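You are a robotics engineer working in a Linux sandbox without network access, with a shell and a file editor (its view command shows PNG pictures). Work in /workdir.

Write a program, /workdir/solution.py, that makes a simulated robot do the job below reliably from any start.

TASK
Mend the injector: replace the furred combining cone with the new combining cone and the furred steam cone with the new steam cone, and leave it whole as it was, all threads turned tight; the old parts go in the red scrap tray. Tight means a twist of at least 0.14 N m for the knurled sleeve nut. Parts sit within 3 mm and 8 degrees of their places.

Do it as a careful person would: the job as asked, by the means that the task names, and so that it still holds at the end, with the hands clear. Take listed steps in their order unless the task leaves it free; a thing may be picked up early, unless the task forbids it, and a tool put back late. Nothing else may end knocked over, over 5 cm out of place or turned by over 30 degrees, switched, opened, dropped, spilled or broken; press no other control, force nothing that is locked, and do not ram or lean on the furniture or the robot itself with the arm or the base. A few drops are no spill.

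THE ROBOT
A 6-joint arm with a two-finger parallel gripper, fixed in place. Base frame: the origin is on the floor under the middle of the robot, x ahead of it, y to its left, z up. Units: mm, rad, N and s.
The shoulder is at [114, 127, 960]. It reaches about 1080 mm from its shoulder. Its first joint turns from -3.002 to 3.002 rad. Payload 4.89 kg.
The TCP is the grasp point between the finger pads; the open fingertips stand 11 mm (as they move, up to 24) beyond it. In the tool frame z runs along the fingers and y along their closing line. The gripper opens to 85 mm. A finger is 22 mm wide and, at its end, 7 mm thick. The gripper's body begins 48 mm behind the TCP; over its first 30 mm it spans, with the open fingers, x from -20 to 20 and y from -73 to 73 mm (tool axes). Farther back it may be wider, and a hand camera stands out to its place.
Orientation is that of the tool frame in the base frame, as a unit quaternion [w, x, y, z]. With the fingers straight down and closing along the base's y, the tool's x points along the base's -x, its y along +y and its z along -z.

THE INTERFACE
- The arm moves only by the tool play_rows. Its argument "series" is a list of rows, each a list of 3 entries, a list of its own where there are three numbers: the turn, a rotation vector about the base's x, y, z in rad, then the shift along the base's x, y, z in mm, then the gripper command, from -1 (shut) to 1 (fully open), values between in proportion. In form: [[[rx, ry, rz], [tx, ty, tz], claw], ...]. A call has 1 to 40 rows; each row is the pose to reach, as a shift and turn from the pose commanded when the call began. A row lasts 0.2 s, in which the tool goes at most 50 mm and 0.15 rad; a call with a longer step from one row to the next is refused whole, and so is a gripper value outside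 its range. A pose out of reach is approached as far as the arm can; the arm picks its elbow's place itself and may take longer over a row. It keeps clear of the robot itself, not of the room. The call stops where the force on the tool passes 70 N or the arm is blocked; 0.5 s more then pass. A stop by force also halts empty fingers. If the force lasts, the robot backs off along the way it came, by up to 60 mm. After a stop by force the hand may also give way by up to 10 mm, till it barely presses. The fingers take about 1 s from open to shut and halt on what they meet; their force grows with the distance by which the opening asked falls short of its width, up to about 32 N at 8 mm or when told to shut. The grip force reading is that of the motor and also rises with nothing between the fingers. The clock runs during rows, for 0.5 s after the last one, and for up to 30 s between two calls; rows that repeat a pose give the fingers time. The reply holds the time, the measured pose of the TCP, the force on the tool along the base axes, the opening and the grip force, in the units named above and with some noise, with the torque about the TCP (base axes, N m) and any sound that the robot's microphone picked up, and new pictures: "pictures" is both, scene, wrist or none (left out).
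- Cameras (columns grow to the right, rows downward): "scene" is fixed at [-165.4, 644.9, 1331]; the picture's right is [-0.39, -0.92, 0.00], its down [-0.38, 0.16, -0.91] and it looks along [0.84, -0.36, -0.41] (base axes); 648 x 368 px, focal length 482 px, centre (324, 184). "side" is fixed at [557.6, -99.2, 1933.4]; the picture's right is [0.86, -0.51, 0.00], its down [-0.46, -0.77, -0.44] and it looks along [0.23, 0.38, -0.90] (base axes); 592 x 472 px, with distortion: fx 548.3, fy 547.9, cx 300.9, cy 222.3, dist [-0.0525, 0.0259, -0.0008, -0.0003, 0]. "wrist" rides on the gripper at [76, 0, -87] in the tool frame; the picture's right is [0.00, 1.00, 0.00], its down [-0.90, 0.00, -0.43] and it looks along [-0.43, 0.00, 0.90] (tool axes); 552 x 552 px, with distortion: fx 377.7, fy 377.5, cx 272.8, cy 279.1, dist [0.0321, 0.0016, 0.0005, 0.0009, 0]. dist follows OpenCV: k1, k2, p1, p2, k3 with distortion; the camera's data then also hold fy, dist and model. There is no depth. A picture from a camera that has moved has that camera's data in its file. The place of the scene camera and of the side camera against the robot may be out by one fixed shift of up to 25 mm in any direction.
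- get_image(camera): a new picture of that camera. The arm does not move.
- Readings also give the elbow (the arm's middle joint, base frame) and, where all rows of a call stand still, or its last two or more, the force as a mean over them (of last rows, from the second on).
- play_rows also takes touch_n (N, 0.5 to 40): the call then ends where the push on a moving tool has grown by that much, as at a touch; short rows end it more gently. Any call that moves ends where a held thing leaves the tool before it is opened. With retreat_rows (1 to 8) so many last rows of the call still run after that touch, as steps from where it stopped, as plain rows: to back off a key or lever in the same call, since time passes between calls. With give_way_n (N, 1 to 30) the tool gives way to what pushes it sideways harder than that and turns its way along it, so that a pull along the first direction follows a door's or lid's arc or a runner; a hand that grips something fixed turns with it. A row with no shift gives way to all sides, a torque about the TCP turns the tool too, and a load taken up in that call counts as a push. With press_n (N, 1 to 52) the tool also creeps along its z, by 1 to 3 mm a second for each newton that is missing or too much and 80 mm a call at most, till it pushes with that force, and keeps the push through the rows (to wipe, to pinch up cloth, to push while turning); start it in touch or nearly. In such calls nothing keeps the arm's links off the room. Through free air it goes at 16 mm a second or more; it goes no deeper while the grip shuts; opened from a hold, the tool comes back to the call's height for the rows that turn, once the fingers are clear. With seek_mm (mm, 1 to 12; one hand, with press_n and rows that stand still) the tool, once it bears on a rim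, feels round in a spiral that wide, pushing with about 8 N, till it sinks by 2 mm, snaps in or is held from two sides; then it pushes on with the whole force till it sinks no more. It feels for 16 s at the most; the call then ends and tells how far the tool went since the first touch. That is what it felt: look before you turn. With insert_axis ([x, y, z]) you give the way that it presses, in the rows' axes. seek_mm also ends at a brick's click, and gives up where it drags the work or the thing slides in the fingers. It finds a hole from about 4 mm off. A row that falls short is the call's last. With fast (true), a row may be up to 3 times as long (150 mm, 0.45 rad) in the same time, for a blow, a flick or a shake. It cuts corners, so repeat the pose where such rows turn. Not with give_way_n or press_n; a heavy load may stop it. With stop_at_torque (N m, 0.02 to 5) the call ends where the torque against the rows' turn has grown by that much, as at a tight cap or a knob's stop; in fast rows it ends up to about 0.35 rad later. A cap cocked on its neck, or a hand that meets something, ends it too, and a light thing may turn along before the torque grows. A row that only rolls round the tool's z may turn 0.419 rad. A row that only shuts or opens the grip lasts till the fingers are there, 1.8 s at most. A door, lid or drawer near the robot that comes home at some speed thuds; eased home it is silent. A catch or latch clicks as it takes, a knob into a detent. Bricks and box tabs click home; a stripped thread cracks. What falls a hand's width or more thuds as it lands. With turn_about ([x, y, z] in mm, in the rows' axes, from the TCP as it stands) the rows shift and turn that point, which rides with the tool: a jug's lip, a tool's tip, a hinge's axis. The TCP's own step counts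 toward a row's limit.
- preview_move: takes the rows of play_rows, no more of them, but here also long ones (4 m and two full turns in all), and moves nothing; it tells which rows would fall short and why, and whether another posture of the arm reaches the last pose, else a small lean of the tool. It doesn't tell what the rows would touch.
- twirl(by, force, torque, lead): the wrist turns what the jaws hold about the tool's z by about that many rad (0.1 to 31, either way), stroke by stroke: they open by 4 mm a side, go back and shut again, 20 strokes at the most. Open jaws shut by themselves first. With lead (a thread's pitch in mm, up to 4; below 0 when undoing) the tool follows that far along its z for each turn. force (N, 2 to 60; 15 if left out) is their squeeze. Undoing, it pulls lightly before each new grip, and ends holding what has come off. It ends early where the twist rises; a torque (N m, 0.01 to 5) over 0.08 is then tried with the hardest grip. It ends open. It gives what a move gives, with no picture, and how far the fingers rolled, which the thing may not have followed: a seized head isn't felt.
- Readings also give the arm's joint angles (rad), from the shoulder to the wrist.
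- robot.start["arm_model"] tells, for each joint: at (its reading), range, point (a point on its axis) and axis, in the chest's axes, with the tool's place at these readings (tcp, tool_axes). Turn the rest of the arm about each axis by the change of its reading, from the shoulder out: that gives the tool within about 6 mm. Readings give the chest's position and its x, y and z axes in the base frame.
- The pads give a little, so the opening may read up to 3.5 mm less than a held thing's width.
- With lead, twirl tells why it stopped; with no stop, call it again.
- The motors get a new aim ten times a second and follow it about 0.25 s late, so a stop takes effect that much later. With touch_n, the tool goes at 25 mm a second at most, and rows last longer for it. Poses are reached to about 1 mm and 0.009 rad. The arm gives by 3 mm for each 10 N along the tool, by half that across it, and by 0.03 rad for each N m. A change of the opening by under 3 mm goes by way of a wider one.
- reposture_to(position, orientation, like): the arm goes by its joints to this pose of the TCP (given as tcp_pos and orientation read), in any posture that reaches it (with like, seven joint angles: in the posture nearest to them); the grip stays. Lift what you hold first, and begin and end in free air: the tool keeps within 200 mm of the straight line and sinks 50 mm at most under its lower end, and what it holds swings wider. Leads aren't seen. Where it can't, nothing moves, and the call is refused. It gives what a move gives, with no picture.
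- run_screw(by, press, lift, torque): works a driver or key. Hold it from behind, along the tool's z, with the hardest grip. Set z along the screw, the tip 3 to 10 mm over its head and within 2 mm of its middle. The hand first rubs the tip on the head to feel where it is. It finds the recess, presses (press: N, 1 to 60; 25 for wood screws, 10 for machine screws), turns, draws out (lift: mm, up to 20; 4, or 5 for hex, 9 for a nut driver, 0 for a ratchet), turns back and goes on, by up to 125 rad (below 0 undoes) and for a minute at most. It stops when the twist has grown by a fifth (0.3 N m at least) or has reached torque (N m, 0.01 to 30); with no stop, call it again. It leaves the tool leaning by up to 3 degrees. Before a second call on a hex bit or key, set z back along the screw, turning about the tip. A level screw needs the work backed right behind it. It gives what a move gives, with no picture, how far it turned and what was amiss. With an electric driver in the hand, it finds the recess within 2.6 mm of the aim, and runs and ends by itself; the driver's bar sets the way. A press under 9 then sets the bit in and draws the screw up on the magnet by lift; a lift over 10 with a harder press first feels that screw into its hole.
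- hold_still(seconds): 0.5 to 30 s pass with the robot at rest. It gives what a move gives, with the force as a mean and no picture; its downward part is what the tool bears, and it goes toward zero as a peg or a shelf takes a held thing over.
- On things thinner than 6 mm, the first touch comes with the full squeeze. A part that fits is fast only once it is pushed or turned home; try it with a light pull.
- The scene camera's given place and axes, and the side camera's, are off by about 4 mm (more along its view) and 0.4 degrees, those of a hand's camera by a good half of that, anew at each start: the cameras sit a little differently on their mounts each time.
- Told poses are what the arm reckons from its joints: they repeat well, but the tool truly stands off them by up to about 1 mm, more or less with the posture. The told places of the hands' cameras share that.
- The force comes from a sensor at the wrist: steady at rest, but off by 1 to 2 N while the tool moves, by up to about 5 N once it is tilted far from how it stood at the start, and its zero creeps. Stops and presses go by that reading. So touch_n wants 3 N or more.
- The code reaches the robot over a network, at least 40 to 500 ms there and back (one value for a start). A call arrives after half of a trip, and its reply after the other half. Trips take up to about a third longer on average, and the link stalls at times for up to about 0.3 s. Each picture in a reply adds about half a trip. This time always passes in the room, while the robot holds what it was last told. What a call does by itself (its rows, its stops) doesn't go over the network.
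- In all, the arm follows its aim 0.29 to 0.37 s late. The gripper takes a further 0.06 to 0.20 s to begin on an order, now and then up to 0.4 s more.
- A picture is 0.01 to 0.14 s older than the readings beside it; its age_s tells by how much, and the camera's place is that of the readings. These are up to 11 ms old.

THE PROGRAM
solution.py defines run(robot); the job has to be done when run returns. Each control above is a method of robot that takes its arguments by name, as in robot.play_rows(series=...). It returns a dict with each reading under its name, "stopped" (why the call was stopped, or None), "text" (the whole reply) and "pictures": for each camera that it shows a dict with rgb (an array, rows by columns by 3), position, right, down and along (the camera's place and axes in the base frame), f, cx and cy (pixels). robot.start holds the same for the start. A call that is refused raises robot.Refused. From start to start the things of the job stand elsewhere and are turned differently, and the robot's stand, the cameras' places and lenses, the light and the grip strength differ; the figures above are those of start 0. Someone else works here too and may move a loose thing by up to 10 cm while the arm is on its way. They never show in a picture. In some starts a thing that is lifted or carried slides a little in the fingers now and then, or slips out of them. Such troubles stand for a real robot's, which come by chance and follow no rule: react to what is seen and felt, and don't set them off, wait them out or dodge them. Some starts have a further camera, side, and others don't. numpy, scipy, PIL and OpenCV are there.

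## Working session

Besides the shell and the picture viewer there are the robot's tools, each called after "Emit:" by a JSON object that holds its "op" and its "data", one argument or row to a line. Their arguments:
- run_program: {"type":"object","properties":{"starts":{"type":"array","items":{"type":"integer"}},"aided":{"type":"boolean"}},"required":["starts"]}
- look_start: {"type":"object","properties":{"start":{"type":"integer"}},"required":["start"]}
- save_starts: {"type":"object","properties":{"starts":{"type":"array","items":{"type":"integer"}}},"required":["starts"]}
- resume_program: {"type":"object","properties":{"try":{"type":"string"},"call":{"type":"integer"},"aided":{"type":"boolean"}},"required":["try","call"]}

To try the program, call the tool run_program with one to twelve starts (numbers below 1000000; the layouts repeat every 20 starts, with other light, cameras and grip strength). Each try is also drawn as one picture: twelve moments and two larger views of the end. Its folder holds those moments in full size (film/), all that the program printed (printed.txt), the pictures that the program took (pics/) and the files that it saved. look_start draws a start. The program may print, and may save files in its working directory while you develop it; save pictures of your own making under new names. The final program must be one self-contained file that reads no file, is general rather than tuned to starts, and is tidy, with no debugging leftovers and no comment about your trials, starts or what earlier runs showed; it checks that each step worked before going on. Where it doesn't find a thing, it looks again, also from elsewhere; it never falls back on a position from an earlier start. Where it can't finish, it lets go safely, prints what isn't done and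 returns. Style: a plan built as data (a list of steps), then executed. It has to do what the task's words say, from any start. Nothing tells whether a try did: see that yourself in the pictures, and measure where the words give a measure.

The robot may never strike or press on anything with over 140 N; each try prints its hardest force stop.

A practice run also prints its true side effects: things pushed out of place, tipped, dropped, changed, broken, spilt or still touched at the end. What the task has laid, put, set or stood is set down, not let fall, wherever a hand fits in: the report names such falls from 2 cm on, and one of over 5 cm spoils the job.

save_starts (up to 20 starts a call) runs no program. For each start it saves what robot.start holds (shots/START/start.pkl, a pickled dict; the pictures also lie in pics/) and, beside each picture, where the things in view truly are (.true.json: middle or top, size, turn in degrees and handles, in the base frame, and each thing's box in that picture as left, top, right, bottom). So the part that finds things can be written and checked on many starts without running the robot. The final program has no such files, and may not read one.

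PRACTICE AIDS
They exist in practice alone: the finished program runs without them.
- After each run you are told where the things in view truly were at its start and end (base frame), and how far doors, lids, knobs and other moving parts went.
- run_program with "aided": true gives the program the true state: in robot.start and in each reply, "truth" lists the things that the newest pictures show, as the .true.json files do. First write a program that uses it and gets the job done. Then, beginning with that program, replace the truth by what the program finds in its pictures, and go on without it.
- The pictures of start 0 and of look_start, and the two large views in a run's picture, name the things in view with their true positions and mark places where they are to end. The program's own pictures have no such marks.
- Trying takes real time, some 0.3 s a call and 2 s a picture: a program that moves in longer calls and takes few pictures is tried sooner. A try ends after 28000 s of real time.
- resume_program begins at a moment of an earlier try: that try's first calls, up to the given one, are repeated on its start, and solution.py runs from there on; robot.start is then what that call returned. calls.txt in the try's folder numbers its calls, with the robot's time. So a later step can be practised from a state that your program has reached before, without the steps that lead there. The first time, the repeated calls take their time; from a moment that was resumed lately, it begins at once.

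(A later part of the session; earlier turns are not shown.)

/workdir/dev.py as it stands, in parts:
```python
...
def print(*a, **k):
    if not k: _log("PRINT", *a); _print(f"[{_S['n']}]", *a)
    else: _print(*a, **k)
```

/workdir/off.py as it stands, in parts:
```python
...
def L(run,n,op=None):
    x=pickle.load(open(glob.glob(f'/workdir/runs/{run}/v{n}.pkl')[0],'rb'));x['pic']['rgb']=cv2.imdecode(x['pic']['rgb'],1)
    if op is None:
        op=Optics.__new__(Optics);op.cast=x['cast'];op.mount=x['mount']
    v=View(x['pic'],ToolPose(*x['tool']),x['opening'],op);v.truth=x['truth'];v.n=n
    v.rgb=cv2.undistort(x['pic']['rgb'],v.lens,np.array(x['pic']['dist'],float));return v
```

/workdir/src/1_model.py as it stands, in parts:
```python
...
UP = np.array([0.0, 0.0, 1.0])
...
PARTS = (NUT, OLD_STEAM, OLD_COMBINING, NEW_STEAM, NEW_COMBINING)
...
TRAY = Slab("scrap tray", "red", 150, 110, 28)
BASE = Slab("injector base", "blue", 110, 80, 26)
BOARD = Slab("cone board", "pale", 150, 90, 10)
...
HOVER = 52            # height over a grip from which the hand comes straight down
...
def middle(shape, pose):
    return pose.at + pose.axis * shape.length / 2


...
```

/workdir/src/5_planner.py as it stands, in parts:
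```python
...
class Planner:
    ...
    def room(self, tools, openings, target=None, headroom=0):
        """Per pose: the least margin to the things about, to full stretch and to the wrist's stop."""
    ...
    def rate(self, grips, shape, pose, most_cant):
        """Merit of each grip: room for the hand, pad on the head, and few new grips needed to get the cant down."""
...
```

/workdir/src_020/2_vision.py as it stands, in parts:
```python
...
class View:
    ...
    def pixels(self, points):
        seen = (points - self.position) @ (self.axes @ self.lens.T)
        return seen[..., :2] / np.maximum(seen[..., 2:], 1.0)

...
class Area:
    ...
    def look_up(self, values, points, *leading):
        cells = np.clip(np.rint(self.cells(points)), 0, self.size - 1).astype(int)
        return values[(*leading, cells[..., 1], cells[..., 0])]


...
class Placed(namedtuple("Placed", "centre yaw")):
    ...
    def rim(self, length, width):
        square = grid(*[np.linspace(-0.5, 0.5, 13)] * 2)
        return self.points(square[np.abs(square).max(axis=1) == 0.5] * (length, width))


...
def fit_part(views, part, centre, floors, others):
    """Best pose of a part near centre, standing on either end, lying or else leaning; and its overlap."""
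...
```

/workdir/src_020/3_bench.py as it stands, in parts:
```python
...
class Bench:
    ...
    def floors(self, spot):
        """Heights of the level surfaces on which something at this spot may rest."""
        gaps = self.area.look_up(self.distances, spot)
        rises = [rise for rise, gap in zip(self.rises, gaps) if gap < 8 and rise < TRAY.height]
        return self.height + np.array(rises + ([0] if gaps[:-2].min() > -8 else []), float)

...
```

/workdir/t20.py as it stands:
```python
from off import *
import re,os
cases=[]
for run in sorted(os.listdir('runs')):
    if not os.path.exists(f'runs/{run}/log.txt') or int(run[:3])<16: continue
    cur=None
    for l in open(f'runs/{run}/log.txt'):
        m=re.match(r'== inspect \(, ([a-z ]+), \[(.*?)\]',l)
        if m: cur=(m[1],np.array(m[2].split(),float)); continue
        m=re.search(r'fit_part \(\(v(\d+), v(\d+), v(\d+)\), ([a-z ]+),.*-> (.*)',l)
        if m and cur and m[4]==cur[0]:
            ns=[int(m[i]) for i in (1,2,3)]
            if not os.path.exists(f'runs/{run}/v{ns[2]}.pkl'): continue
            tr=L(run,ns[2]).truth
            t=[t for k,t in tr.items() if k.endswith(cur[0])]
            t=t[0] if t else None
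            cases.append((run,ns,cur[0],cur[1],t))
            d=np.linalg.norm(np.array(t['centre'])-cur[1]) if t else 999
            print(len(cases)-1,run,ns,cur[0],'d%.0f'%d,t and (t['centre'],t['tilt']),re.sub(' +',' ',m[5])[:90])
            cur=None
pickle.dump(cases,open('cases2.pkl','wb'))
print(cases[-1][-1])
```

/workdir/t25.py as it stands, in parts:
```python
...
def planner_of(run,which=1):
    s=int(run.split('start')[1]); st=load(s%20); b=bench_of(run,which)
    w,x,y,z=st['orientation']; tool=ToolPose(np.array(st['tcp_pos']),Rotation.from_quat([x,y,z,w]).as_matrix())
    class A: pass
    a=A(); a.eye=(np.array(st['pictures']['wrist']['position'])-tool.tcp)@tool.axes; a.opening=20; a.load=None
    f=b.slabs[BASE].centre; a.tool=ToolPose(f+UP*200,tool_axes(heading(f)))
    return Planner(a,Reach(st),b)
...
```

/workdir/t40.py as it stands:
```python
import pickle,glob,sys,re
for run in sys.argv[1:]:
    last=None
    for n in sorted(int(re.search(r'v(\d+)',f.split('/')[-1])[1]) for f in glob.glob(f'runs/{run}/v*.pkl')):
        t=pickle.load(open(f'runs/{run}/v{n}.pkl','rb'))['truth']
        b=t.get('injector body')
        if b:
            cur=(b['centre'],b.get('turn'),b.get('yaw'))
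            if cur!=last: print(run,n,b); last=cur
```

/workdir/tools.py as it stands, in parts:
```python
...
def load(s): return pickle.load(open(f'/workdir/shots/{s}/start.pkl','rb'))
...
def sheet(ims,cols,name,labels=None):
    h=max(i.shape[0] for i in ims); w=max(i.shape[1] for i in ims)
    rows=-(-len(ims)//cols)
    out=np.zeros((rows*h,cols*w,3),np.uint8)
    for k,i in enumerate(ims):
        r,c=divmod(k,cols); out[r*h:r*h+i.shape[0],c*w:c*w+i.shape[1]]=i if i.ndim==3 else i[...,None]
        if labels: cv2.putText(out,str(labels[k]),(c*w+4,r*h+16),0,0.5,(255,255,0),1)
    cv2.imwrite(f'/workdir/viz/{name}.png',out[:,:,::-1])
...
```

```bash
cd /workdir; python3 t40.py 021_start35 021_start24 021_start38 | cut -c1-130; ./lg 021_start38 255 300 t "injector body" | grep -v "play[0-9]* .*<\[.* 120[3-6]\.[0-9]*\]" | cut -c1-260; cat o0.txt o1.txt | sort -n
```

```text
021_start35 3 {'name': 'injector body', 'centre': [719.0, 514.0, 899.0], 'size': [110.0, 80.0, 79.0], 'yaw': -32.0, 'tilt': 0, 'fo
021_start35 375 {'name': 'injector body', 'centre': [706.0, 607.0, 899.0], 'size': [110.0, 80.0, 79.0], 'yaw': -31.0, 'tilt': 0, '
021_start24 3 {'name': 'injector body', 'centre': [652.0, 513.0, 899.0], 'size': [110.0, 80.0, 79.0], 'yaw': -36.0, 'tilt': 0, 'fo
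021_start24 216 {'name': 'injector body', 'centre': [713.0, 585.0, 899.0], 'size': [110.0, 80.0, 79.0], 'yaw': -26.0, 'tilt': 0, '
021_start38 3 {'name': 'injector body', 'centre': [564.0, 669.0, 899.0], 'size': [110.0, 80.0, 79.0], 'yaw': -83.0, 'tilt': 0, 'fo
021_start38 279 {'name': 'injector body', 'centre': [565.0, 741.0, 899.0], 'size': [110.0, 80.0, 79.0], 'yaw': -81.0, 'tilt': 0, '
255 t566 play13 <[400.9 855.3 956.9] yaw-240 tilt32> roll-1.11 w44.6 T-0.07
256 t567 play1 PIC <[400.9 855.4 957.1] yaw-240 tilt32> roll-1.11 w44.6 T-0.08 [injector body [564, 669, 899] t0]
 . fit_part v252 new combining cone -> (([351.41 843.51 863.67], [0. 0. 1.]), 0.590)
== inspect (new combining cone, [396.91 936.56 869.67])
257 t569 play7 <[396.1 922.5 949.1] yaw-270 tilt31> roll-0.49 w44.6 T-0.08
258 t570 play1 PIC <[396.2 922.5 949.3] yaw-270 tilt31> roll-0.49 w44.6 T-0.03 [injector body [564, 669, 899] t0]
259 t573 play8 <[347.1 950.4 949.1] yaw60 tilt32> roll0.09 w44.6 T-0.01
260 t574 play1 PIC <[347.3 950.4 949.4] yaw60 tilt32> roll0.09 w44.6 T-0.04 [injector body [564, 669, 899] t0]
261 t580 play23 <[396.4 871.9 975.3] yaw-90 tilt18> roll2.62 w44.6 T0.0
262 t580 play1 PIC <[396.4 872. 975.2] yaw-90 tilt18> roll2.62 w44.6 T-0.01 [injector body [564, 669, 899] t0]
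 . fit_part v258 new combining cone -> (([395.16 933.06 887.67], [0. 0. -1.]), 0.584)
PRINT fit the new combining cone: the new combining cone was not found
== regroup ()
263 t583 play8 <[396.6 871.8 1027.2] yaw-90 tilt18> roll2.62 w44.6 T-0.06
== survey ([564.49 668.52 859.67], 859.672)
264 t585 play1 <[396.6 871.8 1027.2] yaw-90 tilt18> roll2.62 w0.0 T-0.04
273 t602 play5 <[667.5 363.1 1205. ] yaw28 tilt0> roll-0.15 w0.0 T0.02
274 t603 play1 PIC <[667.5 363.2 1205. ] yaw28 tilt0> roll-0.15 w0.0 T-0.01 [injector body [564, 669, 899] t0]
 . bench 859.6724567678887 {'scrap tray': ([372.8, 782.1], 101), 'injector base': ([564.0, 669.6], 97), 'cone board': ([634.2, 474.1], 130)} [[350.0, 845.0, 888.0], [694.0, 524.0, 882.0], [560.0, 569.0, 902.0], [387.0, 785.0, 876.
 . upright (Hold([0. 0. 24.23],0.0deg,w0), [564.49 668.52 983.67]) -> <[564.5 668.5 1007.9] yaw45 tilt0>
275 t607 play12 <[564.3 668.7 1019.5] yaw45 tilt0> roll-0.02 w0.0 T0.02
276 t616 play39 T4 <[564.6 668.3 959.1] yaw45 tilt0> roll-0.02 w0.0 T0.01
PRINT fit the new combining cone: the injector is no longer where it was
== regroup ()
277 t618 play8 <[564.7 668.4 1010.9] yaw45 tilt0> roll-0.02 w0.0 T0.0
== survey ([564.49 668.52 859.67], 859.672)
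282 t627 play5 <[489.7 580.4 1204. ] yaw50 tilt0> roll-0.12 w0.0 T0.02
283 t628 play1 PIC <[489.9 580.2 1204. ] yaw50 tilt0> roll-0.12 w0.0 T0.02 [injector body [565, 741, 899] t0]
 . bench 859.6724567678887 {'scrap tray': ([372.8, 781.9], 101), 'injector base': ([564.3, 741.4], 99), 'cone board': ([633.9, 474.0], 130)} [[397.0, 931.0, 896.0], [351.0, 843.0, 892.0], [694.0, 524.0, 882.0], [560.0, 569.0, 902.
 . upright (Hold([0. 0. 24.23],0.0deg,w0), [564.31 741.38 983.67]) -> <[564.3 741.4 1007.9] yaw45 tilt0>
 ! route room -26.0 at 15 of 17
288 t638 play17 <[551.2 725. 1007.2] yaw45 tilt0> roll0.04 w0.0 T0.0 out of reach, approached as far as the arm can: row 16 (row 16: joint 3 at its end (1 is at the shoulder); short by 22.0 mm and 0.0 rad)
PRINT fit the new combining cone: the arm fell short of its goal
== regroup ()
289 t639 play2 <[551.3 724.8 1007.3] yaw45 tilt0> roll0.04 w0.0 T0.02
== survey ([564.31 741.38 859.67], 859.672)
290 t643 play16 <[226.2 725.9 1205. ] yaw73 tilt0> roll-0.10 w0.0 T-0.01
294 t649 play4 <[417.6 635.2 1204. ] yaw57 tilt0> roll-0.12 w0.0 T0.01
295 t650 play1 PIC <[417.4 635.4 1204. ] yaw57 tilt0> roll-0.12 w0.0 T0.02 [injector body [565, 741, 899] t0]
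 . bench 859.6724567678887 {'scrap tray': ([372.5, 781.9], 101), 'injector base': ([564.4, 741.2], 99), 'cone board': ([633.4, 474.3], 130)} [[351.0, 844.0, 892.0], [694.0, 524.0, 882.0], [560.0, 569.0, 902.0], [387.0, 785.0, 876.
 . upright (Hold([0. 0. 24.23],0.0deg,w0), [564.31 741.38 983.67]) -> <[564.3 741.4 1007.9] yaw45 tilt0>
 ! route room -26.0 at 15 of 17
300 t660 play17 <[551.6 724.3 1007.2] yaw45 tilt0> roll0.03 w0.0 T0.0 out of reach, approached as far as the arm can: row 16 (row 16: joint 3 at its end (1 is at the shoulder); short by 22.0 mm and 0.0 rad)
PRINT fit the new combining cone: the arm fell short of its goal
== regroup ()
0 new combining cone false err 0.0 ov 0.69 riv 0.91 tilt 180/0
40 new combining cone false err 0.0 ov 0.69 riv 0.87 tilt 180/0
52 sleeve nut false err 0.0 ov 0.45 riv 0.58 tilt 0/0
53 sleeve nut false err 0.0 ov 0.41 riv 0.64 tilt 90/0
54 sleeve nut false err 0.0 ov 0.41 riv 0.63 tilt 90/0
67 sleeve nut false err 0.0 ov 0.42 riv 0.63 tilt 0/90
68 sleeve nut false err 0.0 ov 0.42 riv 0.62 tilt 0/90
69 sleeve nut false err 0.0 ov 0.41 riv 0.64 tilt 0/90
70 sleeve nut false err 0.0 ov 0.41 riv 0.64 tilt 0/90
71 sleeve nut false err 0.0 ov 0.42 riv 0.63 tilt 0/90
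74 sleeve nut false err 0.0 ov 0.45 riv 0.61 tilt 0/90
77 sleeve nut false err 0.0 ov 0.45 riv 0.61 tilt 0/90
80 sleeve nut false err 0.0 ov 0.45 riv 0.59 tilt 0/90
86 sleeve nut false err 0.0 ov 0.63 riv 0.00 tilt 172/0
89 sleeve nut false err 0.0 ov 0.48 riv 0.58 tilt 90/90
90 sleeve nut false err 0.0 ov 0.46 riv 0.58 tilt 0/90
91 sleeve nut false err 0.0 ov 0.49 riv 0.58 tilt 90/90
92 sleeve nut false err 0.0 ov 0.46 riv 0.58 tilt 0/90
93 new combining cone false err 0.0 ov 0.66 riv 0.85 tilt 180/0
96 furred steam cone TRUE err 3.0 ov 0.89 riv 0.70 tilt 90/90
97 furred steam cone TRUE err 2.7 ov 0.87 riv 0.72 tilt 90/90
101 furred steam cone TRUE err 2.5 ov 0.91 riv 0.78 tilt 90/90
105 sleeve nut TRUE err 2.6 ov 0.88 riv 0.52 tilt 90/90
108 new combining cone TRUE err 1.3 ov 0.71 riv 0.73 tilt 0/0
109 new combining cone false err 0.0 ov 0.65 riv 0.53 tilt 0/0
110 new combining cone TRUE err 1.3 ov 0.72 riv 0.75 tilt 0/0
111 new combining cone TRUE err 1.1 ov 0.77 riv 0.69 tilt 0/0
147 furred steam cone TRUE err 0.7 ov 0.81 riv 0.69 tilt 90/92
188 new steam cone TRUE err 1.4 ov 0.81 riv 0.65 tilt 0/0
216 sleeve nut false err 0.0 ov 0.31 riv 0.27 tilt 175/0
232 new combining cone false err 0.0 ov 0.67 riv 0.90 tilt 180/75
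256 sleeve nut false err 0.0 ov 0.42 riv 0.63 tilt 0/90
258 sleeve nut false err 0.0 ov 0.42 riv 0.63 tilt 0/90
262 furred steam cone TRUE err 1.3 ov 0.79 riv 0.73 tilt 90/90
```

```bash
cd /workdir && cat > t42.py <<'E'
import pickle,glob,sys,re,os,numpy as np
for run in sorted(os.listdir('runs')):
    fs=glob.glob(f'runs/{run}/v*.pkl')
    if not fs: continue
    last={}; out=[]
    for n in sorted(int(re.search(r'v(\d+)',f.split('/')[-1])[1]) for f in fs):
        try: t=pickle.load(open(f'runs/{run}/v{n}.pkl','rb'))['truth']
        except Exception as e: continue
        if not isinstance(t,dict): continue
        for k,b in t.items():
            if 'centre' not in b or not any(x in k for x in ('injector body','tray','board','whistle valve','new')): continue
            c=np.array(b['centre'])
            if k in last and np.linalg.norm((c-last[k])[:2])>25 and abs(c[2]-last[k][2])<3: out.append(f'{k}@{n} {np.linalg.norm(c-last[k]):.0f}mm r{np.hypot(*c[:2]):.0f}')
            last[k]=c
    print(run, 'r%.0f'%np.hypot(*last['injector body'][:2]) if 'injector body' in last else '', out)
E
timeout 550 python3 t42.py | cut -c1-200
```

```text
008_start0 r825 []
008_start17 r842 []
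008_start4 r830 []
008_start9 r903 []
009_start0 r825 []
009_start17 r842 ['new combining cone@151 123mm r833', 'whistle valve@228 60mm r838', 'whistle valve lever@240 130mm r777', 'whistle valve@240 129mm r780', 'whistle valve lever@242 129mm r717', 'whist
009_start4 r830 []
009_start9 r903 []
015_start0 r825 []
015_start1 r875 []
015_start14 r794 []
015_start17 r842 ['new steam cone@170 208mm r958', 'new steam cone@179 118mm r754', 'new steam cone@181 116mm r760', 'new steam cone@183 117mm r755', 'new steam cone@197 116mm r759', 'new steam cone@1
015_start4 r830 ['new steam cone@259 116mm r744', 'new steam cone@261 117mm r740', 'new steam cone@263 117mm r744', 'new steam cone@265 116mm r741', 'new steam cone@281 118mm r749', 'new steam cone@28
015_start5 r827 ['new combining cone@224 103mm r924']
015_start7 r848 []
015_start9 r903 []
016_start10 r910 []
016_start11 r899 []
016_start12 r830 []
016_start13 r874 []
016_start2 r880 []
016_start3 r896 []
016_start6 r815 []
016_start8 r818 []
017_start15 r884 ['new combining cone@148 62mm r818']
017_start16 r733 []
017_start18 r874 []
017_start19 r844 []
017_start26 r815 ['new steam cone@179 34mm r875']
017_start30 r909 []
017_start33 r876 []
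017_start51 r896 []
018_start20 r825 []
018_start21 r875 []
018_start22 r880 []
018_start23 r896 []
018_start24 r830 ['new steam cone@179 620mm r842', 'new steam cone@196 399mm r757']
018_start27 r848 []
018_start28 r818 []
018_start29 r903 []
020_start32 r831 []
020_start34 r795 ['new combining cone@185 609mm r873', 'new combining cone@220 285mm r910', 'new combining cone@233 98mm r905']
020_start35 r884 []
020_start36 r733 []
020_start37 r842 ['new steam cone@250 138mm r755']
020_start38 r875 ['new combining cone@184 45mm r794']
020_start39 r844 []
020_start40 r825 ['new combining cone@182 173mm r791']
021_start21 r875 []
021_start24 r922 ['injector body@216 94mm r922']
021_start29 r903 []
021_start32 r831 []
021_start35 r931 ['injector body@375 94mm r931']
021_start37 r842 []
021_start38 r932 ['injector body@279 72mm r932']
021_start40 r825 []
```

```bash
cd /workdir && ./lg 021_start24 194 250 t "injector body" | grep -v "play[0-9]* .*<\[.* 120[3-6]\.[0-9]*\]" | cut -c1-230 | head -75
```

```text
194 t495 play1 <[556.3 587.2 969.6] yaw36 tilt55> roll0.05 w0.0 T0.17
PRINT INJECTED DROP new combining cone scrap tray [556. 587. 970.]
195 t496 play1 <[556.3 587.2 969.6] yaw36 tilt55> roll0.05 w0.0 T0.18
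196 t498 play1 <[556.2 587.3 969.6] yaw36 tilt55> roll0.05 w22.8 T0.21
PRINT fit the new combining cone: the new combining cone slipped out of the fingers
== regroup ()
197 t500 play8 <[556.3 587.4 1021.2] yaw36 tilt55> roll0.05 w22.8 T0.24
== survey ([651.62 513.34 860.06], 860.058)
198 t502 play1 <[556.1 587.3 1021.8] yaw36 tilt55> roll0.05 w0.0 T0.18
 . bench 860.058312566076 {'scrap tray': ([537.0, 645.7], 126), 'injector base': ([651.9, 513.6], 144), 'cone board': ([737.2, 367.1], 138)} [[556.0, 593.0, 888.0], [505.0, 834.0, 884.0], [841.0, 328.0, 872.0], [760.0, 478.0, 902.
 . upright (Hold([0. 0. 24.23],0.0deg,w0), [651.62 513.34 984.06]) -> <[651.6 513.3 1008.3] yaw30 tilt0>
209 t524 play10 <[651.3 514. 1020.2] yaw30 tilt0> roll0.02 w0.0 T-0.01
210 t532 play39 T4 <[651.9 512.8 963. ] yaw30 tilt0> roll0.02 w0.0 T0.01 STOP row 39: touch
211 t535 play8 <[651.9 512.7 1015. ] yaw30 tilt0> roll0.02 w0.0 T-0.03
 . feel_top (124) -> 938.765
== bring_onto_injector (new combining cone, 0.900, 15)
== sight_injector ()
212 t537 play1 <[651.9 512.7 1014.9] yaw30 tilt0> roll0.02 w44.4 T-0.04
213 t538 play3 <[651.4 513.4 990.6] yaw38 tilt0> roll-0.12 w44.4 T-0.01
214 t540 play1 PIC <[651.4 513.4 990.7] yaw38 tilt0> roll-0.12 w44.4 T-0.02 [injector body [652, 513, 899] t0]
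 . spot_rings (v214, shape53, [651.62 513.34 938.77], 6) -> ([651.74 512.74 938.77], 0.218)
 . fit_part v200 new combining cone -> (([540.36 587.2 871.56], [0.93 0.36 0. ]), 0.845)
 . fit_part v200 new combining cone -> (([501.71 821.89 867.56], [0.11 0.99 0. ]), 0.650)
== inspect (new combining cone, [555.93 592.23 870.06])
215 t544 play13 <[592.9 657.6 945.4] yaw60 tilt0> roll-0.31 w44.4 T-0.01
216 t545 play1 PIC <[592.8 657.6 945.6] yaw60 tilt0> roll-0.31 w44.4 T-0.01 [injector body [713, 585, 899] t0]
217 t550 play19 <[603. 611. 950.5] yaw-60 tilt17> roll1.82 w44.4 T-0.02
218 t552 play1 PIC <[603. 611.1 950.4] yaw-60 tilt17> roll1.82 w44.4 T-0.02 [injector body [713, 585, 899] t0]
219 t557 play21 <[516.2 622.9 951.2] yaw60 tilt17> roll-0.30 w44.4 T0.0
220 t558 play1 PIC <[516.2 622.9 951. ] yaw60 tilt17> roll-0.30 w44.4 T-0.01 [injector body [713, 585, 899] t0]
 . fit_part v216 new combining cone -> (([546.43 589.05 874.65], [0.89 0.37 -0.26]), 0.835)
== pick (new combining cone, ([546.43 589.05 874.65], [0.89 0.37 -0.26]), 0.900)
 . grasp (shape28, ([546.43 589.05 874.65], [0.89 0.37 -0.26]), 0.900, [0. 0. 0.]) -> <[541.4 587. 890.3] yaw22 tilt46>
 . room [-4.2] Hold([7.4 0. 14.84],29.3deg,w15.0)
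221 t560 play1 <[516.2 622.9 951. ] yaw60 tilt17> roll-0.30 w23.7 T0.0
222 t564 play11 <[541.3 586.9 941.8] yaw22 tilt46> roll0.29 w23.7 T0.0
 . last_look (new combining cone, ([546.43 589.05 874.65], [0.89 0.37 -0.26])) -> ([546.43 589.05 874.65], [0.89 0.37 -0.26])
223 t567 play13 T4 <[541.1 586.9 905.7] yaw22 tilt46> roll0.29 w23.7 T0.1 STOP row 12: touch
PRINT fit the new combining cone: the fingers met something on the way to the new combining cone
== regroup ()
224 t570 play8 <[541.1 586.9 958. ] yaw22 tilt46> roll0.29 w23.7 T0.11
== survey ([651.62 513.34 860.06], 860.058)
225 t571 play1 <[541.2 586.9 958.2] yaw23 tilt46> roll0.28 w0.0 T0.1
 . bench 860.058312566076 {'scrap tray': ([536.9, 645.8], 126), 'injector base': ([712.8, 585.5], 153), 'cone board': ([737.1, 367.1], 138)} [[555.0, 592.0, 888.0], [504.0, 829.0, 892.0], [572.0, 399.0, 888.0], [841.0, 328.0, 872.
 . upright (Hold([0. 0. 24.23],0.0deg,w0), [712.82 585.49 984.06]) -> <[712.8 585.5 1008.3] yaw45 tilt0>
 ! route room -8.0 at 9 of 11
236 t594 play11 <[711.6 584.6 1008.1] yaw45 tilt0> roll-0.20 w0.0 T0.0
237 t602 play34 T4 <[713.9 586.2 963.5] yaw45 tilt0> roll-0.21 w0.0 T0.0 STOP row 34: touch
238 t603 play4 <[713.9 586.6 982.5] yaw45 tilt0> roll-0.21 w0.0 T-0.02
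 . feel_top (124) -> 939.265
== bring_onto_injector (new combining cone, 0.900, 15)
== sight_injector ()
239 t605 play1 <[713.9 586.5 982.7] yaw45 tilt0> roll-0.21 w44.7 T-0.02
 ! route room -2.0 at 0 of 2
240 t607 play2 <[712.9 585.7 991.5] yaw39 tilt0> roll-0.11 w44.7 T-0.02
241 t608 play1 PIC <[712.8 585.9 991.5] yaw39 tilt0> roll-0.11 w44.7 T-0.02 [injector body [713, 585, 899] t0]
 . spot_rings (v241, shape53, [712.82 585.49 939.27], 6) -> ([712.5 584.48 939.27], 0.223)
 . fit_part v227 new combining cone -> (([539.56 586.08 871.56], [0.92 0.38 0. ]), 0.845)
 . fit_part v227 new combining cone -> (([502. 821.69 867.56], [0.11 0.99 0. ]), 0.602)
== inspect (new combining cone, [556.49 592.19 870.06])
242 t612 play10 <[593.4 656.2 944.5] yaw60 tilt0> roll-0.32 w44.7 T-0.01
243 t613 play1 PIC <[593.6 656. 944.8] yaw60 tilt0> roll-0.33 w44.7 T-0.02 [injector body [713, 585, 899] t0]
244 t618 play19 <[603.6 612.5 951. ] yaw-60 tilt17> roll1.83 w44.7 T-0.01
245 t619 play1 PIC <[603.6 612.5 950.9] yaw-60 tilt17> roll1.82 w44.7 T-0.01 [injector body [713, 585, 899] t0]
246 t625 play21 <[516.8 622.4 950.5] yaw60 tilt17> roll-0.30 w44.7 T0.0
247 t626 play1 PIC <[516.8 622.3 950.3] yaw60 tilt17> roll-0.30 w44.7 T-0.01 [injector body [713, 585, 899] t0]
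 . fit_part v243 new combining cone -> (([546.12 588.7 874.65], [0.88 0.39 -0.26]), 0.845)
== pick (new combining cone, ([546.12 588.7 874.65], [0.88 0.39 -0.26]), 0.900)
 . grasp (shape28, ([546.12 588.7 874.65], [0.88 0.39 -0.26]), 0.900, [-0.38 0.92 0. ]) -> <[543.4 587.5 890.3] yaw24 tilt46>
 . room [-3.3] Hold([9.15 -0. 13.04],29.3deg,w15.0)
248 t628 play1 <[516.8 622.3 950.3] yaw60 tilt17> roll-0.30 w22.8 T-0.03
249 t631 play10 <[543. 587.4 942.6] yaw24 tilt46> roll0.27 w22.8 T0.0
 . last_look (new combining cone, ([546.12 588.7 874.65], [0.88 0.39 -0.26])) -> ([546.12 588.7 874.65], [0.88 0.39 -0.26])
250 t634 play14 T4 <[543.5 587.7 905.7] yaw24 tilt46> roll0.26 w22.8 T0.13 STOP row 13: touch
PRINT fit the new combining cone: the fingers met something on the way to the new combining cone
```

```bash
cd /workdir && python3 t20.py | grep "^[0-9]* 021" | grep -v ", 0) " | cut -c1-170; for r in 32 35 40 21 24 37 38 29; do echo $r; grep -A8 "== pick" runs/021_start$r/log.txt | grep -v "cant\|spot_rings\|last_look" | grep "room\|PRINT" | grep -v "0.0deg" | cut -c1-120 | tr '\n' '|' | sed 's/PRINT [a-z ]*: /=> /g; s/   \. //g; s/the fingers //g; s/ on the [a-z ]*//g' | cut -c1-900; echo; done
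```

```text
298 021_start21 [124, 126, 128] furred steam cone d2 ([508.0, 756.0, 870.0], 92) (([498.08 752.25 870.06], [0.92 0.38 0. ]), 0.777) 
299 021_start21 [148, 150, 153] furred steam cone d2 ([509.0, 755.0, 870.0], 92) (([498.72 751.45 870.06], [0.9 0.43 0. ]), 0.857) 
300 021_start21 [186, 188, 190] furred combining cone d7 ([708.0, 602.0, 867.0], 75) (([697.97 610.84 870.65], [ 0.71 -0.66 -0.26]), 0.936) 
301 021_start21 [206, 208, 210] furred combining cone d6 ([708.0, 602.0, 867.0], 75) (([698.81 610.55 870.65], [ 0.68 -0.68 -0.26]), 0.953) 
302 021_start21 [226, 228, 230] furred combining cone d5 ([708.0, 602.0, 867.0], 75) (([698.5 610.56 870.65], [ 0.71 -0.66 -0.26]), 0.935) 
303 021_start21 [246, 248, 250] furred combining cone d7 ([708.0, 602.0, 867.0], 75) (([698.82 610.78 870.65], [ 0.69 -0.68 -0.26]), 0.945) 
304 021_start21 [266, 268, 270] furred combining cone d7 ([708.0, 602.0, 867.0], 75) (([698.86 610.77 870.65], [ 0.69 -0.68 -0.26]), 0.940) 
305 021_start21 [286, 288, 290] furred combining cone d6 ([708.0, 602.0, 867.0], 75) (([698.42 610.5 870.65], [ 0.71 -0.66 -0.26]), 0.946) 
306 021_start21 [306, 308, 310] furred combining cone d6 ([708.0, 602.0, 867.0], 75) (([698.72 610.31 870.65], [ 0.71 -0.66 -0.26]), 0.945) 
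308 021_start24 [42, 44, 47] new steam cone d3 ([841.0, 329.0, 866.0], 90) (([847.47 319.3 866.06], [-0.59 0.81 0. ]), 0.889) 
309 021_start24 [127, 129, 131] furred steam cone d2 ([532.0, 588.0, 870.0], 92) (([524.52 595.68 870.06], [ 0.68 -0.73 0. ]), 0.864) 
310 021_start24 [151, 153, 156] furred steam cone d2 ([532.0, 588.0, 870.0], 92) (([523.71 594.48 870.06], [ 0.74 -0.68 0. ]), 0.793) 
312 021_start24 [216, 218, 220] new combining cone d3 ([558.0, 594.0, 871.0], 75) (([546.43 589.05 874.65], [ 0.89 0.37 -0.26]), 0.835) 
313 021_start24 [243, 245, 247] new combining cone d3 ([558.0, 594.0, 871.0], 75) (([546.12 588.7 874.65], [ 0.88 0.39 -0.26]), 0.845) 
314 021_start24 [270, 272, 274] new combining cone d4 ([559.0, 594.0, 871.0], 75) (([546.4 588.71 874.65], [ 0.89 0.37 -0.26]), 0.839) 
315 021_start24 [297, 299, 301] new combining cone d4 ([559.0, 594.0, 871.0], 75) (([546.58 588.93 874.65], [ 0.89 0.37 -0.26]), 0.840) 
316 021_start24 [350, 352, 354] new combining cone d4 ([559.0, 594.0, 871.0], 75) (([546.84 588.5 874.65], [ 0.88 0.39 -0.26]), 0.842) 
319 021_start29 [110, 112, 115] sleeve nut d8 ([471.0, 576.0, 878.0], 90) (([490.44 568.68 877.67], [-0.92 0.38 0. ]), 0.820) 
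320 021_start29 [176, 178, 181] furred combining cone d2 ([818.0, 373.0, 867.0], 75) (([820.92 387.18 870.66], [-0.27 -0.93 -0.26]), 0.952) 
322 021_start29 [240, 242, 244] new combining cone d3 ([470.0, 570.0, 871.0], 75) (([459.57 578.03 874.66], [ 0.74 -0.62 -0.26]), 0.804) 
323 021_start29 [268, 270, 272] new combining cone d3 ([470.0, 570.0, 871.0], 75) (([459.47 577.98 874.66], [ 0.76 -0.6 -0.26]), 0.799) 
324 021_start29 [286, 288, 290] new combining cone d1 ([667.0, 512.0, 867.0], 90) (([659.55 500.34 867.57], [0.49 0.87 0. ]), 0.903) 
329 021_start32 [109, 111, 113] sleeve nut d21 ([471.0, 707.0, 885.0], 180) (([470.69 706.92 864.08], [0. 0. 1.]), 0.870) 
330 021_start32 [158, 160, 162] furred steam cone d2 ([604.0, 520.0, 866.0], 90) (([596.98 510.97 866.08], [0.54 0.84 0. ]), 0.897) 
331 021_start32 [210, 212, 214] furred combining cone d8 ([601.0, 601.0, 867.0], 75) (([598.89 587.97 870.67], [ 0.07 0.96 -0.26]), 0.882) 
332 021_start32 [237, 239, 241] furred combining cone d17 ([598.0, 607.0, 867.0], 75) (([599.47 594.46 870.67], [-0.18 0.95 -0.26]), 0.875) 
333 021_start32 [266, 268, 270] furred combining cone d14 ([598.0, 613.0, 867.0], 75) (([600.7 600.56 870.67], [-0.27 0.93 -0.26]), 0.900) 
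334 021_start32 [291, 293, 295] furred combining cone d15 ([598.0, 613.0, 867.0], 75) (([600.69 600.55 870.67], [-0.28 0.93 -0.26]), 0.855) 
335 021_start32 [311, 313, 315] furred combining cone d14 ([598.0, 613.0, 867.0], 75) (([600.61 600.73 870.67], [-0.27 0.93 -0.26]), 0.898) 
336 021_start32 [331, 333, 335] furred combining cone d15 ([598.0, 613.0, 867.0], 75) (([600.76 600.55 870.67], [-0.3 0.92 -0.26]), 0.862) 
337 021_start32 [351, 353, 355] furred combining cone d14 ([598.0, 613.0, 867.0], 75) (([601.02 600.89 870.67], [-0.28 0.93 -0.26]), 0.831) 
340 021_start35 [110, 112, 114] sleeve nut d9 ([483.0, 528.0, 878.0], 90) (([468.49 511.24 877.76], [0.65 0.76 0. ]), 0.858) 
341 021_start35 [175, 178, 180] furred combining cone d2 ([712.0, 582.0, 867.0], 75) (([700.65 590.81 870.75], [ 0.73 -0.63 -0.26]), 0.919) 
343 021_start35 [238, 240, 243] new combining cone d3 ([567.0, 497.0, 871.0], 75) (([559.21 485.56 874.75], [ 0.55 0.79 -0.26]), 0.842) 
344 021_start35 [266, 268, 271] new combining cone d3 ([567.0, 497.0, 871.0], 75) (([559.31 486.61 874.75], [ 0.59 0.76 -0.26]), 0.843) 
345 021_start35 [294, 296, 299] new combining cone d3 ([568.0, 498.0, 871.0], 75) (([560.46 487.25 874.75], [ 0.56 0.79 -0.26]), 0.847) 
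346 021_start35 [322, 324, 327] new combining cone d3 ([568.0, 498.0, 871.0], 75) (([559.81 487.03 874.75], [ 0.61 0.75 -0.26]), 0.831) 
347 021_start35 [350, 352, 355] new combining cone d4 ([569.0, 499.0, 871.0], 75) (([561.03 487.43 874.75], [ 0.57 0.78 -0.26]), 0.847) 
349 021_start37 [43, 45, 48] new steam cone d2 ([759.0, 441.0, 866.0], 92) (([753.75 449.36 866.19], [ 0.59 -0.8 0. ]), 0.886) 
350 021_start37 [128, 130, 132] furred steam cone d5 ([536.0, 652.0, 870.0], 92) (([526.2 658.11 870.19], [ 0.95 -0.31 0. ]), 0.789) 
351 021_start37 [152, 154, 156] furred steam cone d4 ([536.0, 652.0, 870.0], 92) (([526.09 658.35 870.19], [ 0.94 -0.34 0. ]), 0.789) 
352 021_start37 [190, 192, 194] furred combining cone d3 ([576.0, 627.0, 872.0], 90) (([563.54 634.92 871.69], [ 0.86 -0.52 0. ]), 0.770) 
354 021_start37 [252, 254, 257] new combining cone d5 ([546.0, 560.0, 871.0], 75) (([535.36 566.11 874.78], [ 0.85 -0.46 -0.26]), 0.768) 
355 021_start37 [283, 285, 288] new combining cone d5 ([548.0, 562.0, 871.0], 75) (([537.7 569. 874.78], [ 0.83 -0.5 -0.26]), 0.782) 
356 021_start37 [314, 316, 319] new combining cone d6 ([552.0, 555.0, 871.0], 75) (([543.1 566.65 874.78], [ 0.71 -0.65 -0.26]), 0.770) 
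357 021_start37 [342, 344, 347] new combining cone d4 ([552.0, 555.0, 871.0], 75) (([542.57 564.81 874.78], [ 0.68 -0.69 -0.26]), 0.759) 
358 021_start37 [370, 372, 375] new combining cone d3 ([552.0, 555.0, 871.0], 75) (([542.27 565.34 874.78], [ 0.66 -0.71 -0.26]), 0.761) 
359 021_start37 [398, 400, 402] new combining cone d6 ([552.0, 555.0, 871.0], 75) (([543.53 564.46 874.78], [ 0.68 -0.69 -0.26]), 0.789) 
360 021_start37 [425, 427, 430] new combining cone d7 ([552.0, 555.0, 871.0], 75) (([542.04 565.23 874.78], [ 0.68 -0.69 -0.26]), 0.760) 
363 021_start38 [125, 127, 129] furred steam cone d2 ([389.0, 830.0, 870.0], 90) (([380.33 824.73 869.67], [0.9 0.43 0. ]), 0.770) 
364 021_start38 [177, 179, 182] furred combining cone d3 ([336.0, 790.0, 872.0], 90) (([339.18 799.23 871.17], [-0.18 -0.98 0. ]), 0.731) 
365 021_start38 [205, 207, 209] furred combining cone d5 ([330.0, 791.0, 871.0], 75) (([334.41 779.11 874.26], [-0.31 0.91 -0.26]), 0.806) 
367 021_start38 [252, 254, 256] new combining cone d1 ([351.0, 842.0, 878.0], 180) (([351.41 843.51 863.67], [0. 0. 1.]), 0.590) 
368 021_start38 [258, 260, 262] new combining cone d105 ([351.0, 842.0, 878.0], 180) (([395.16 933.06 887.67], [ 0. 0. -1.]), 0.584) 
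371 021_start40 [109, 111, 114] sleeve nut d5 ([516.0, 681.0, 878.0], 90) (([538.65 675.98 877.13], [-0.98 0.19 0. ]), 0.858) 
372 021_start40 [176, 178, 180] furred combining cone d2 ([499.0, 716.0, 878.0], 180) (([498.92 715.12 891.53], [ 0. 0. -1.]), 0.704) 
373 021_start40 [205, 207, 209] furred combining cone d50 ([504.0, 664.0, 878.0], 180) (([499.44 719.35 863.53], [0. 0. 1.]), 0.405) 
374 021_start40 [225, 227, 229] furred combining cone d1 ([504.0, 664.0, 878.0], 180) (([504.1 662.14 891.53], [ 0. 0. -1.]), 0.679) 
375 021_start40 [245, 247, 249] furred combining cone d1 ([504.0, 664.0, 878.0], 180) (([504.2 662.63 891.53], [ 0. 0. -1.]), 0.656) 
376 021_start40 [265, 267, 269] furred combining cone d1 ([504.0, 664.0, 878.0], 180) (([504.14 662.42 891.53], [ 0. 0. -1.]), 0.655) 
377 021_start40 [285, 287, 289] furred combining cone d1 ([504.0, 664.0, 878.0], 180) (([504.34 662.25 891.53], [ 0. 0. -1.]), 0.653) 
378 021_start40 [305, 307, 309] furred combining cone d1 ([504.0, 664.0, 878.0], 180) (([504.34 662.31 891.53], [ 0. 0. -1.]), 0.660) 
32
room [2.1] Hold([27.14 -0.   39.6 ],134.2deg,w27.2)|=> met something|=> there is no room for the fingers|=> there is no room for the fingers|=> there is no room for the fingers|=> met something|

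35
room [9.89] Hold([-11.36   0.    14.  ],67.1deg,w27.2)|room [-4.2] Hold([ 7.4   0.   14.84],29.3deg,w15.0)|=> met something|=> met something|room [-3.3] Hold([ 7.4  -0.   14.84],29.3deg,w15.0)|=> met something|=> met something|room [-3.3] Hold([ 7.4  -0.   14.84],29.3deg,w15.0)|=> met something|

40
room [13.76] Hold([-11.36  -0.    14.  ],67.1deg,w27.2)|

21
room [-3.3] Hold([10.57 -0.   19.62],67.1deg,w12.0)|=> met something|=> there is no room for the fingers|=> there is no room for the fingers|=> there is no room for the fingers|=> there is no room for the fingers|=> there is no room for the fingers|=> there is no room for the fingers|=> there is no room for the fingers|PRINT Not done: put the furred combining cone in the scrap tray; fit the new combining cone; fit the new steam cone; scr|

24
room [-4.2] Hold([-10.57   0.    19.62],67.1deg,w12.0)|=> met something|room [-4.2] Hold([ 7.4   0.   14.84],29.3deg,w15.0)|=> met something|room [-3.3] Hold([ 9.15 -0.   13.04],29.3deg,w15.0)|=> met something|room [-4.2] Hold([ 7.4   0.   14.84],29.3deg,w15.0)|=> met something|room [-4.2] Hold([ 7.4   0.   14.84],29.3deg,w15.0)|=> met something|room [-3.3] Hold([ 6.77  0.   16.06],40.7deg,w15.0)|=> met something|

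37
room [-3.3] Hold([11.54 -0.   19.62],78.5deg,w12.0)|=> met something|room [-4.2] Hold([ 7.4   0.   14.84],29.3deg,w15.0)|room [-4.2] Hold([ 7.4   0.   14.84],29.3deg,w15.0)|=> met something|=> met something|room [-3.3] Hold([ 7.4  -0.   14.84],29.3deg,w15.0)|=> met something|=> met something|room [-3.3] Hold([13.51  0.   11.45],40.7deg,w15.0)|=> met something|

38

29
room [2.1] Hold([-21.75   0.     2.16],44.2deg,w27.2)|room [34.64] Hold([-2.03  0.   12.67],9.7deg,w12.0)|room [3.77] Hold([-10.38  -0.    15.07],63.6deg,w15.0)|room [-3.75] Hold([10.1  -0.   17.43],29.3deg,w15.0)|=> met something|room [-2.34] Hold([ 1.29  0.   22.6 ],75.1deg,w15.0)|room [3.91] Hold([-9.73  0.   16.88],44.2deg,w15.0)|
```

```bash
cd /workdir && cat > t41.py <<'E'
from off import *
from t25 import *
import sys,re
cases=pickle.load(open('cases2.pkl','rb'))
P={p.name:p for p in PARTS}
def which_of(run,n):
    ls=[eval(l.split('views')[1]) for l in open(f'runs/{run}/log.txt') if '. bench' in l]
    return max(i for i,ns in enumerate(ls) if ns[0]<n and i>0)
if __name__=='__main__':
  ims=[];lab=[]
  for k in map(int,sys.argv[1:]):
    run,ns,name,spot,t=cases[k]
    p=planner_of(run,which_of(run,ns[0])); b=p.bench
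    vs=[L(run,n) for n in ns]; part=P[name]
    pose,ov=fit_part(vs,part,spot,b.floors(spot),b.fixtures)
    print(k,name,'ov %.2f'%ov,'err',middle(part.shape,pose)-t['centre'],'gap',b.area.look_up(b.distances,middle(part.shape,pose))[:5])
    for kind in (side_grips,end_grips):
        g=kind(part.shape,pose); m=p.rate(g,part.shape,pose,np.pi); r=p.room(g.tools,(g.width,g.width+8),middle(part.shape,pose),HOVER)
        print('   ',kind.__name__,'%.1f %.1f %.1f'%(m.max(),r[m.argmax()],r.max()))
    for v in vs:
        im=v.rgb.copy()
        for s,(l,w) in ((BOARD,(150,90)),(TRAY,(136,96)),(BASE,(110,80))):
          if b.slabs[s]:
            for q in v.pixels(b.slabs[s].rim(l,w)+UP*s.height): cv2.circle(im,tuple(int(np.clip(x,-999,999)) for x in q),1,(0,255,0),-1)
        c=v.pixels(middle(part.shape,pose)).astype(int); x0,y0=np.clip(c-100,0,552-200)
        ims.append(np.clip(im[y0:y0+200,x0:x0+200]*1.25,0,255).astype(np.uint8)); lab.append(k)
  sheet(ims,6,'a',lab)
E
python3 t41.py 300 312 343 354 356 331 333 367 372 364
```

```text
300 furred combining cone ov 0.93 err [ 0.09 -0.41  0.05] gap [104.68 104.68  14.09  42.87 115.95]
    side_grips -inf -17.3 -10.5
    end_grips -inf -17.2 -9.1
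312 new combining cone ov 0.84 err [0.93 0.23 0.05] gap [-21.58  14.68  66.81  80.06 207.9 ]
    side_grips -7.6 -4.2 -3.0
    end_grips -inf -8.2 -7.0
343 new combining cone ov 0.84 err [-0.04 -0.35  0.15] gap [-26.98  19.77  86.36 115.41 172.2 ]
    side_grips -7.4 -4.2 -3.3
    end_grips -9.7 -3.3 -3.3
354 new combining cone ov 0.77 err [ 1.28 -0.29  0.18] gap [-11.39   4.8   91.97 123.47 252.26]
    side_grips -5.8 -3.3 -3.0
    end_grips -7.7 -2.1 -2.1
356 new combining cone ov 0.77 err [1.07 2.5  0.18] gap [-11.99   5.4   85.68 117.18 246.57]
    side_grips -6.3 -3.3 -3.3
    end_grips -9.4 -3.3 -3.3
331 furred combining cone ov 0.88 err [-1.1   0.46  0.07] gap [136.95 136.95   6.    34.5   52.14]
    side_grips -inf -74.8 -12.0
    end_grips -10.2 -3.0 -3.0
333 furred combining cone ov 0.90 err [-1.11  0.54  0.07] gap [128.22 128.22   4.8   34.48  60.  ]
    side_grips -inf -32.6 -12.0
    end_grips -15.3 -5.5 -5.5
367 new combining cone ov 0.59 err [ 0.41  1.51 -0.33] gap [-11.39   4.5  207.77 237.1  387.56]
    side_grips -8.4 -3.3 -3.3
    end_grips -13.7 -3.3 -3.3
372 furred combining cone ov 0.70 err [-0.08 -0.88 -0.47] gap [-25.77  18.58 188.8  219.95 382.17]
    side_grips 7.3 4.8 6.3
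    end_grips -5.5 -1.5 -1.5
364 furred combining cone ov 0.73 err [ 0.7  -4.55 -0.83] gap [-20.98  13.8  194.5  226.27 352.19]
    side_grips -7.8 -3.3 2.3
    end_grips -2.6 1.5 1.5
```

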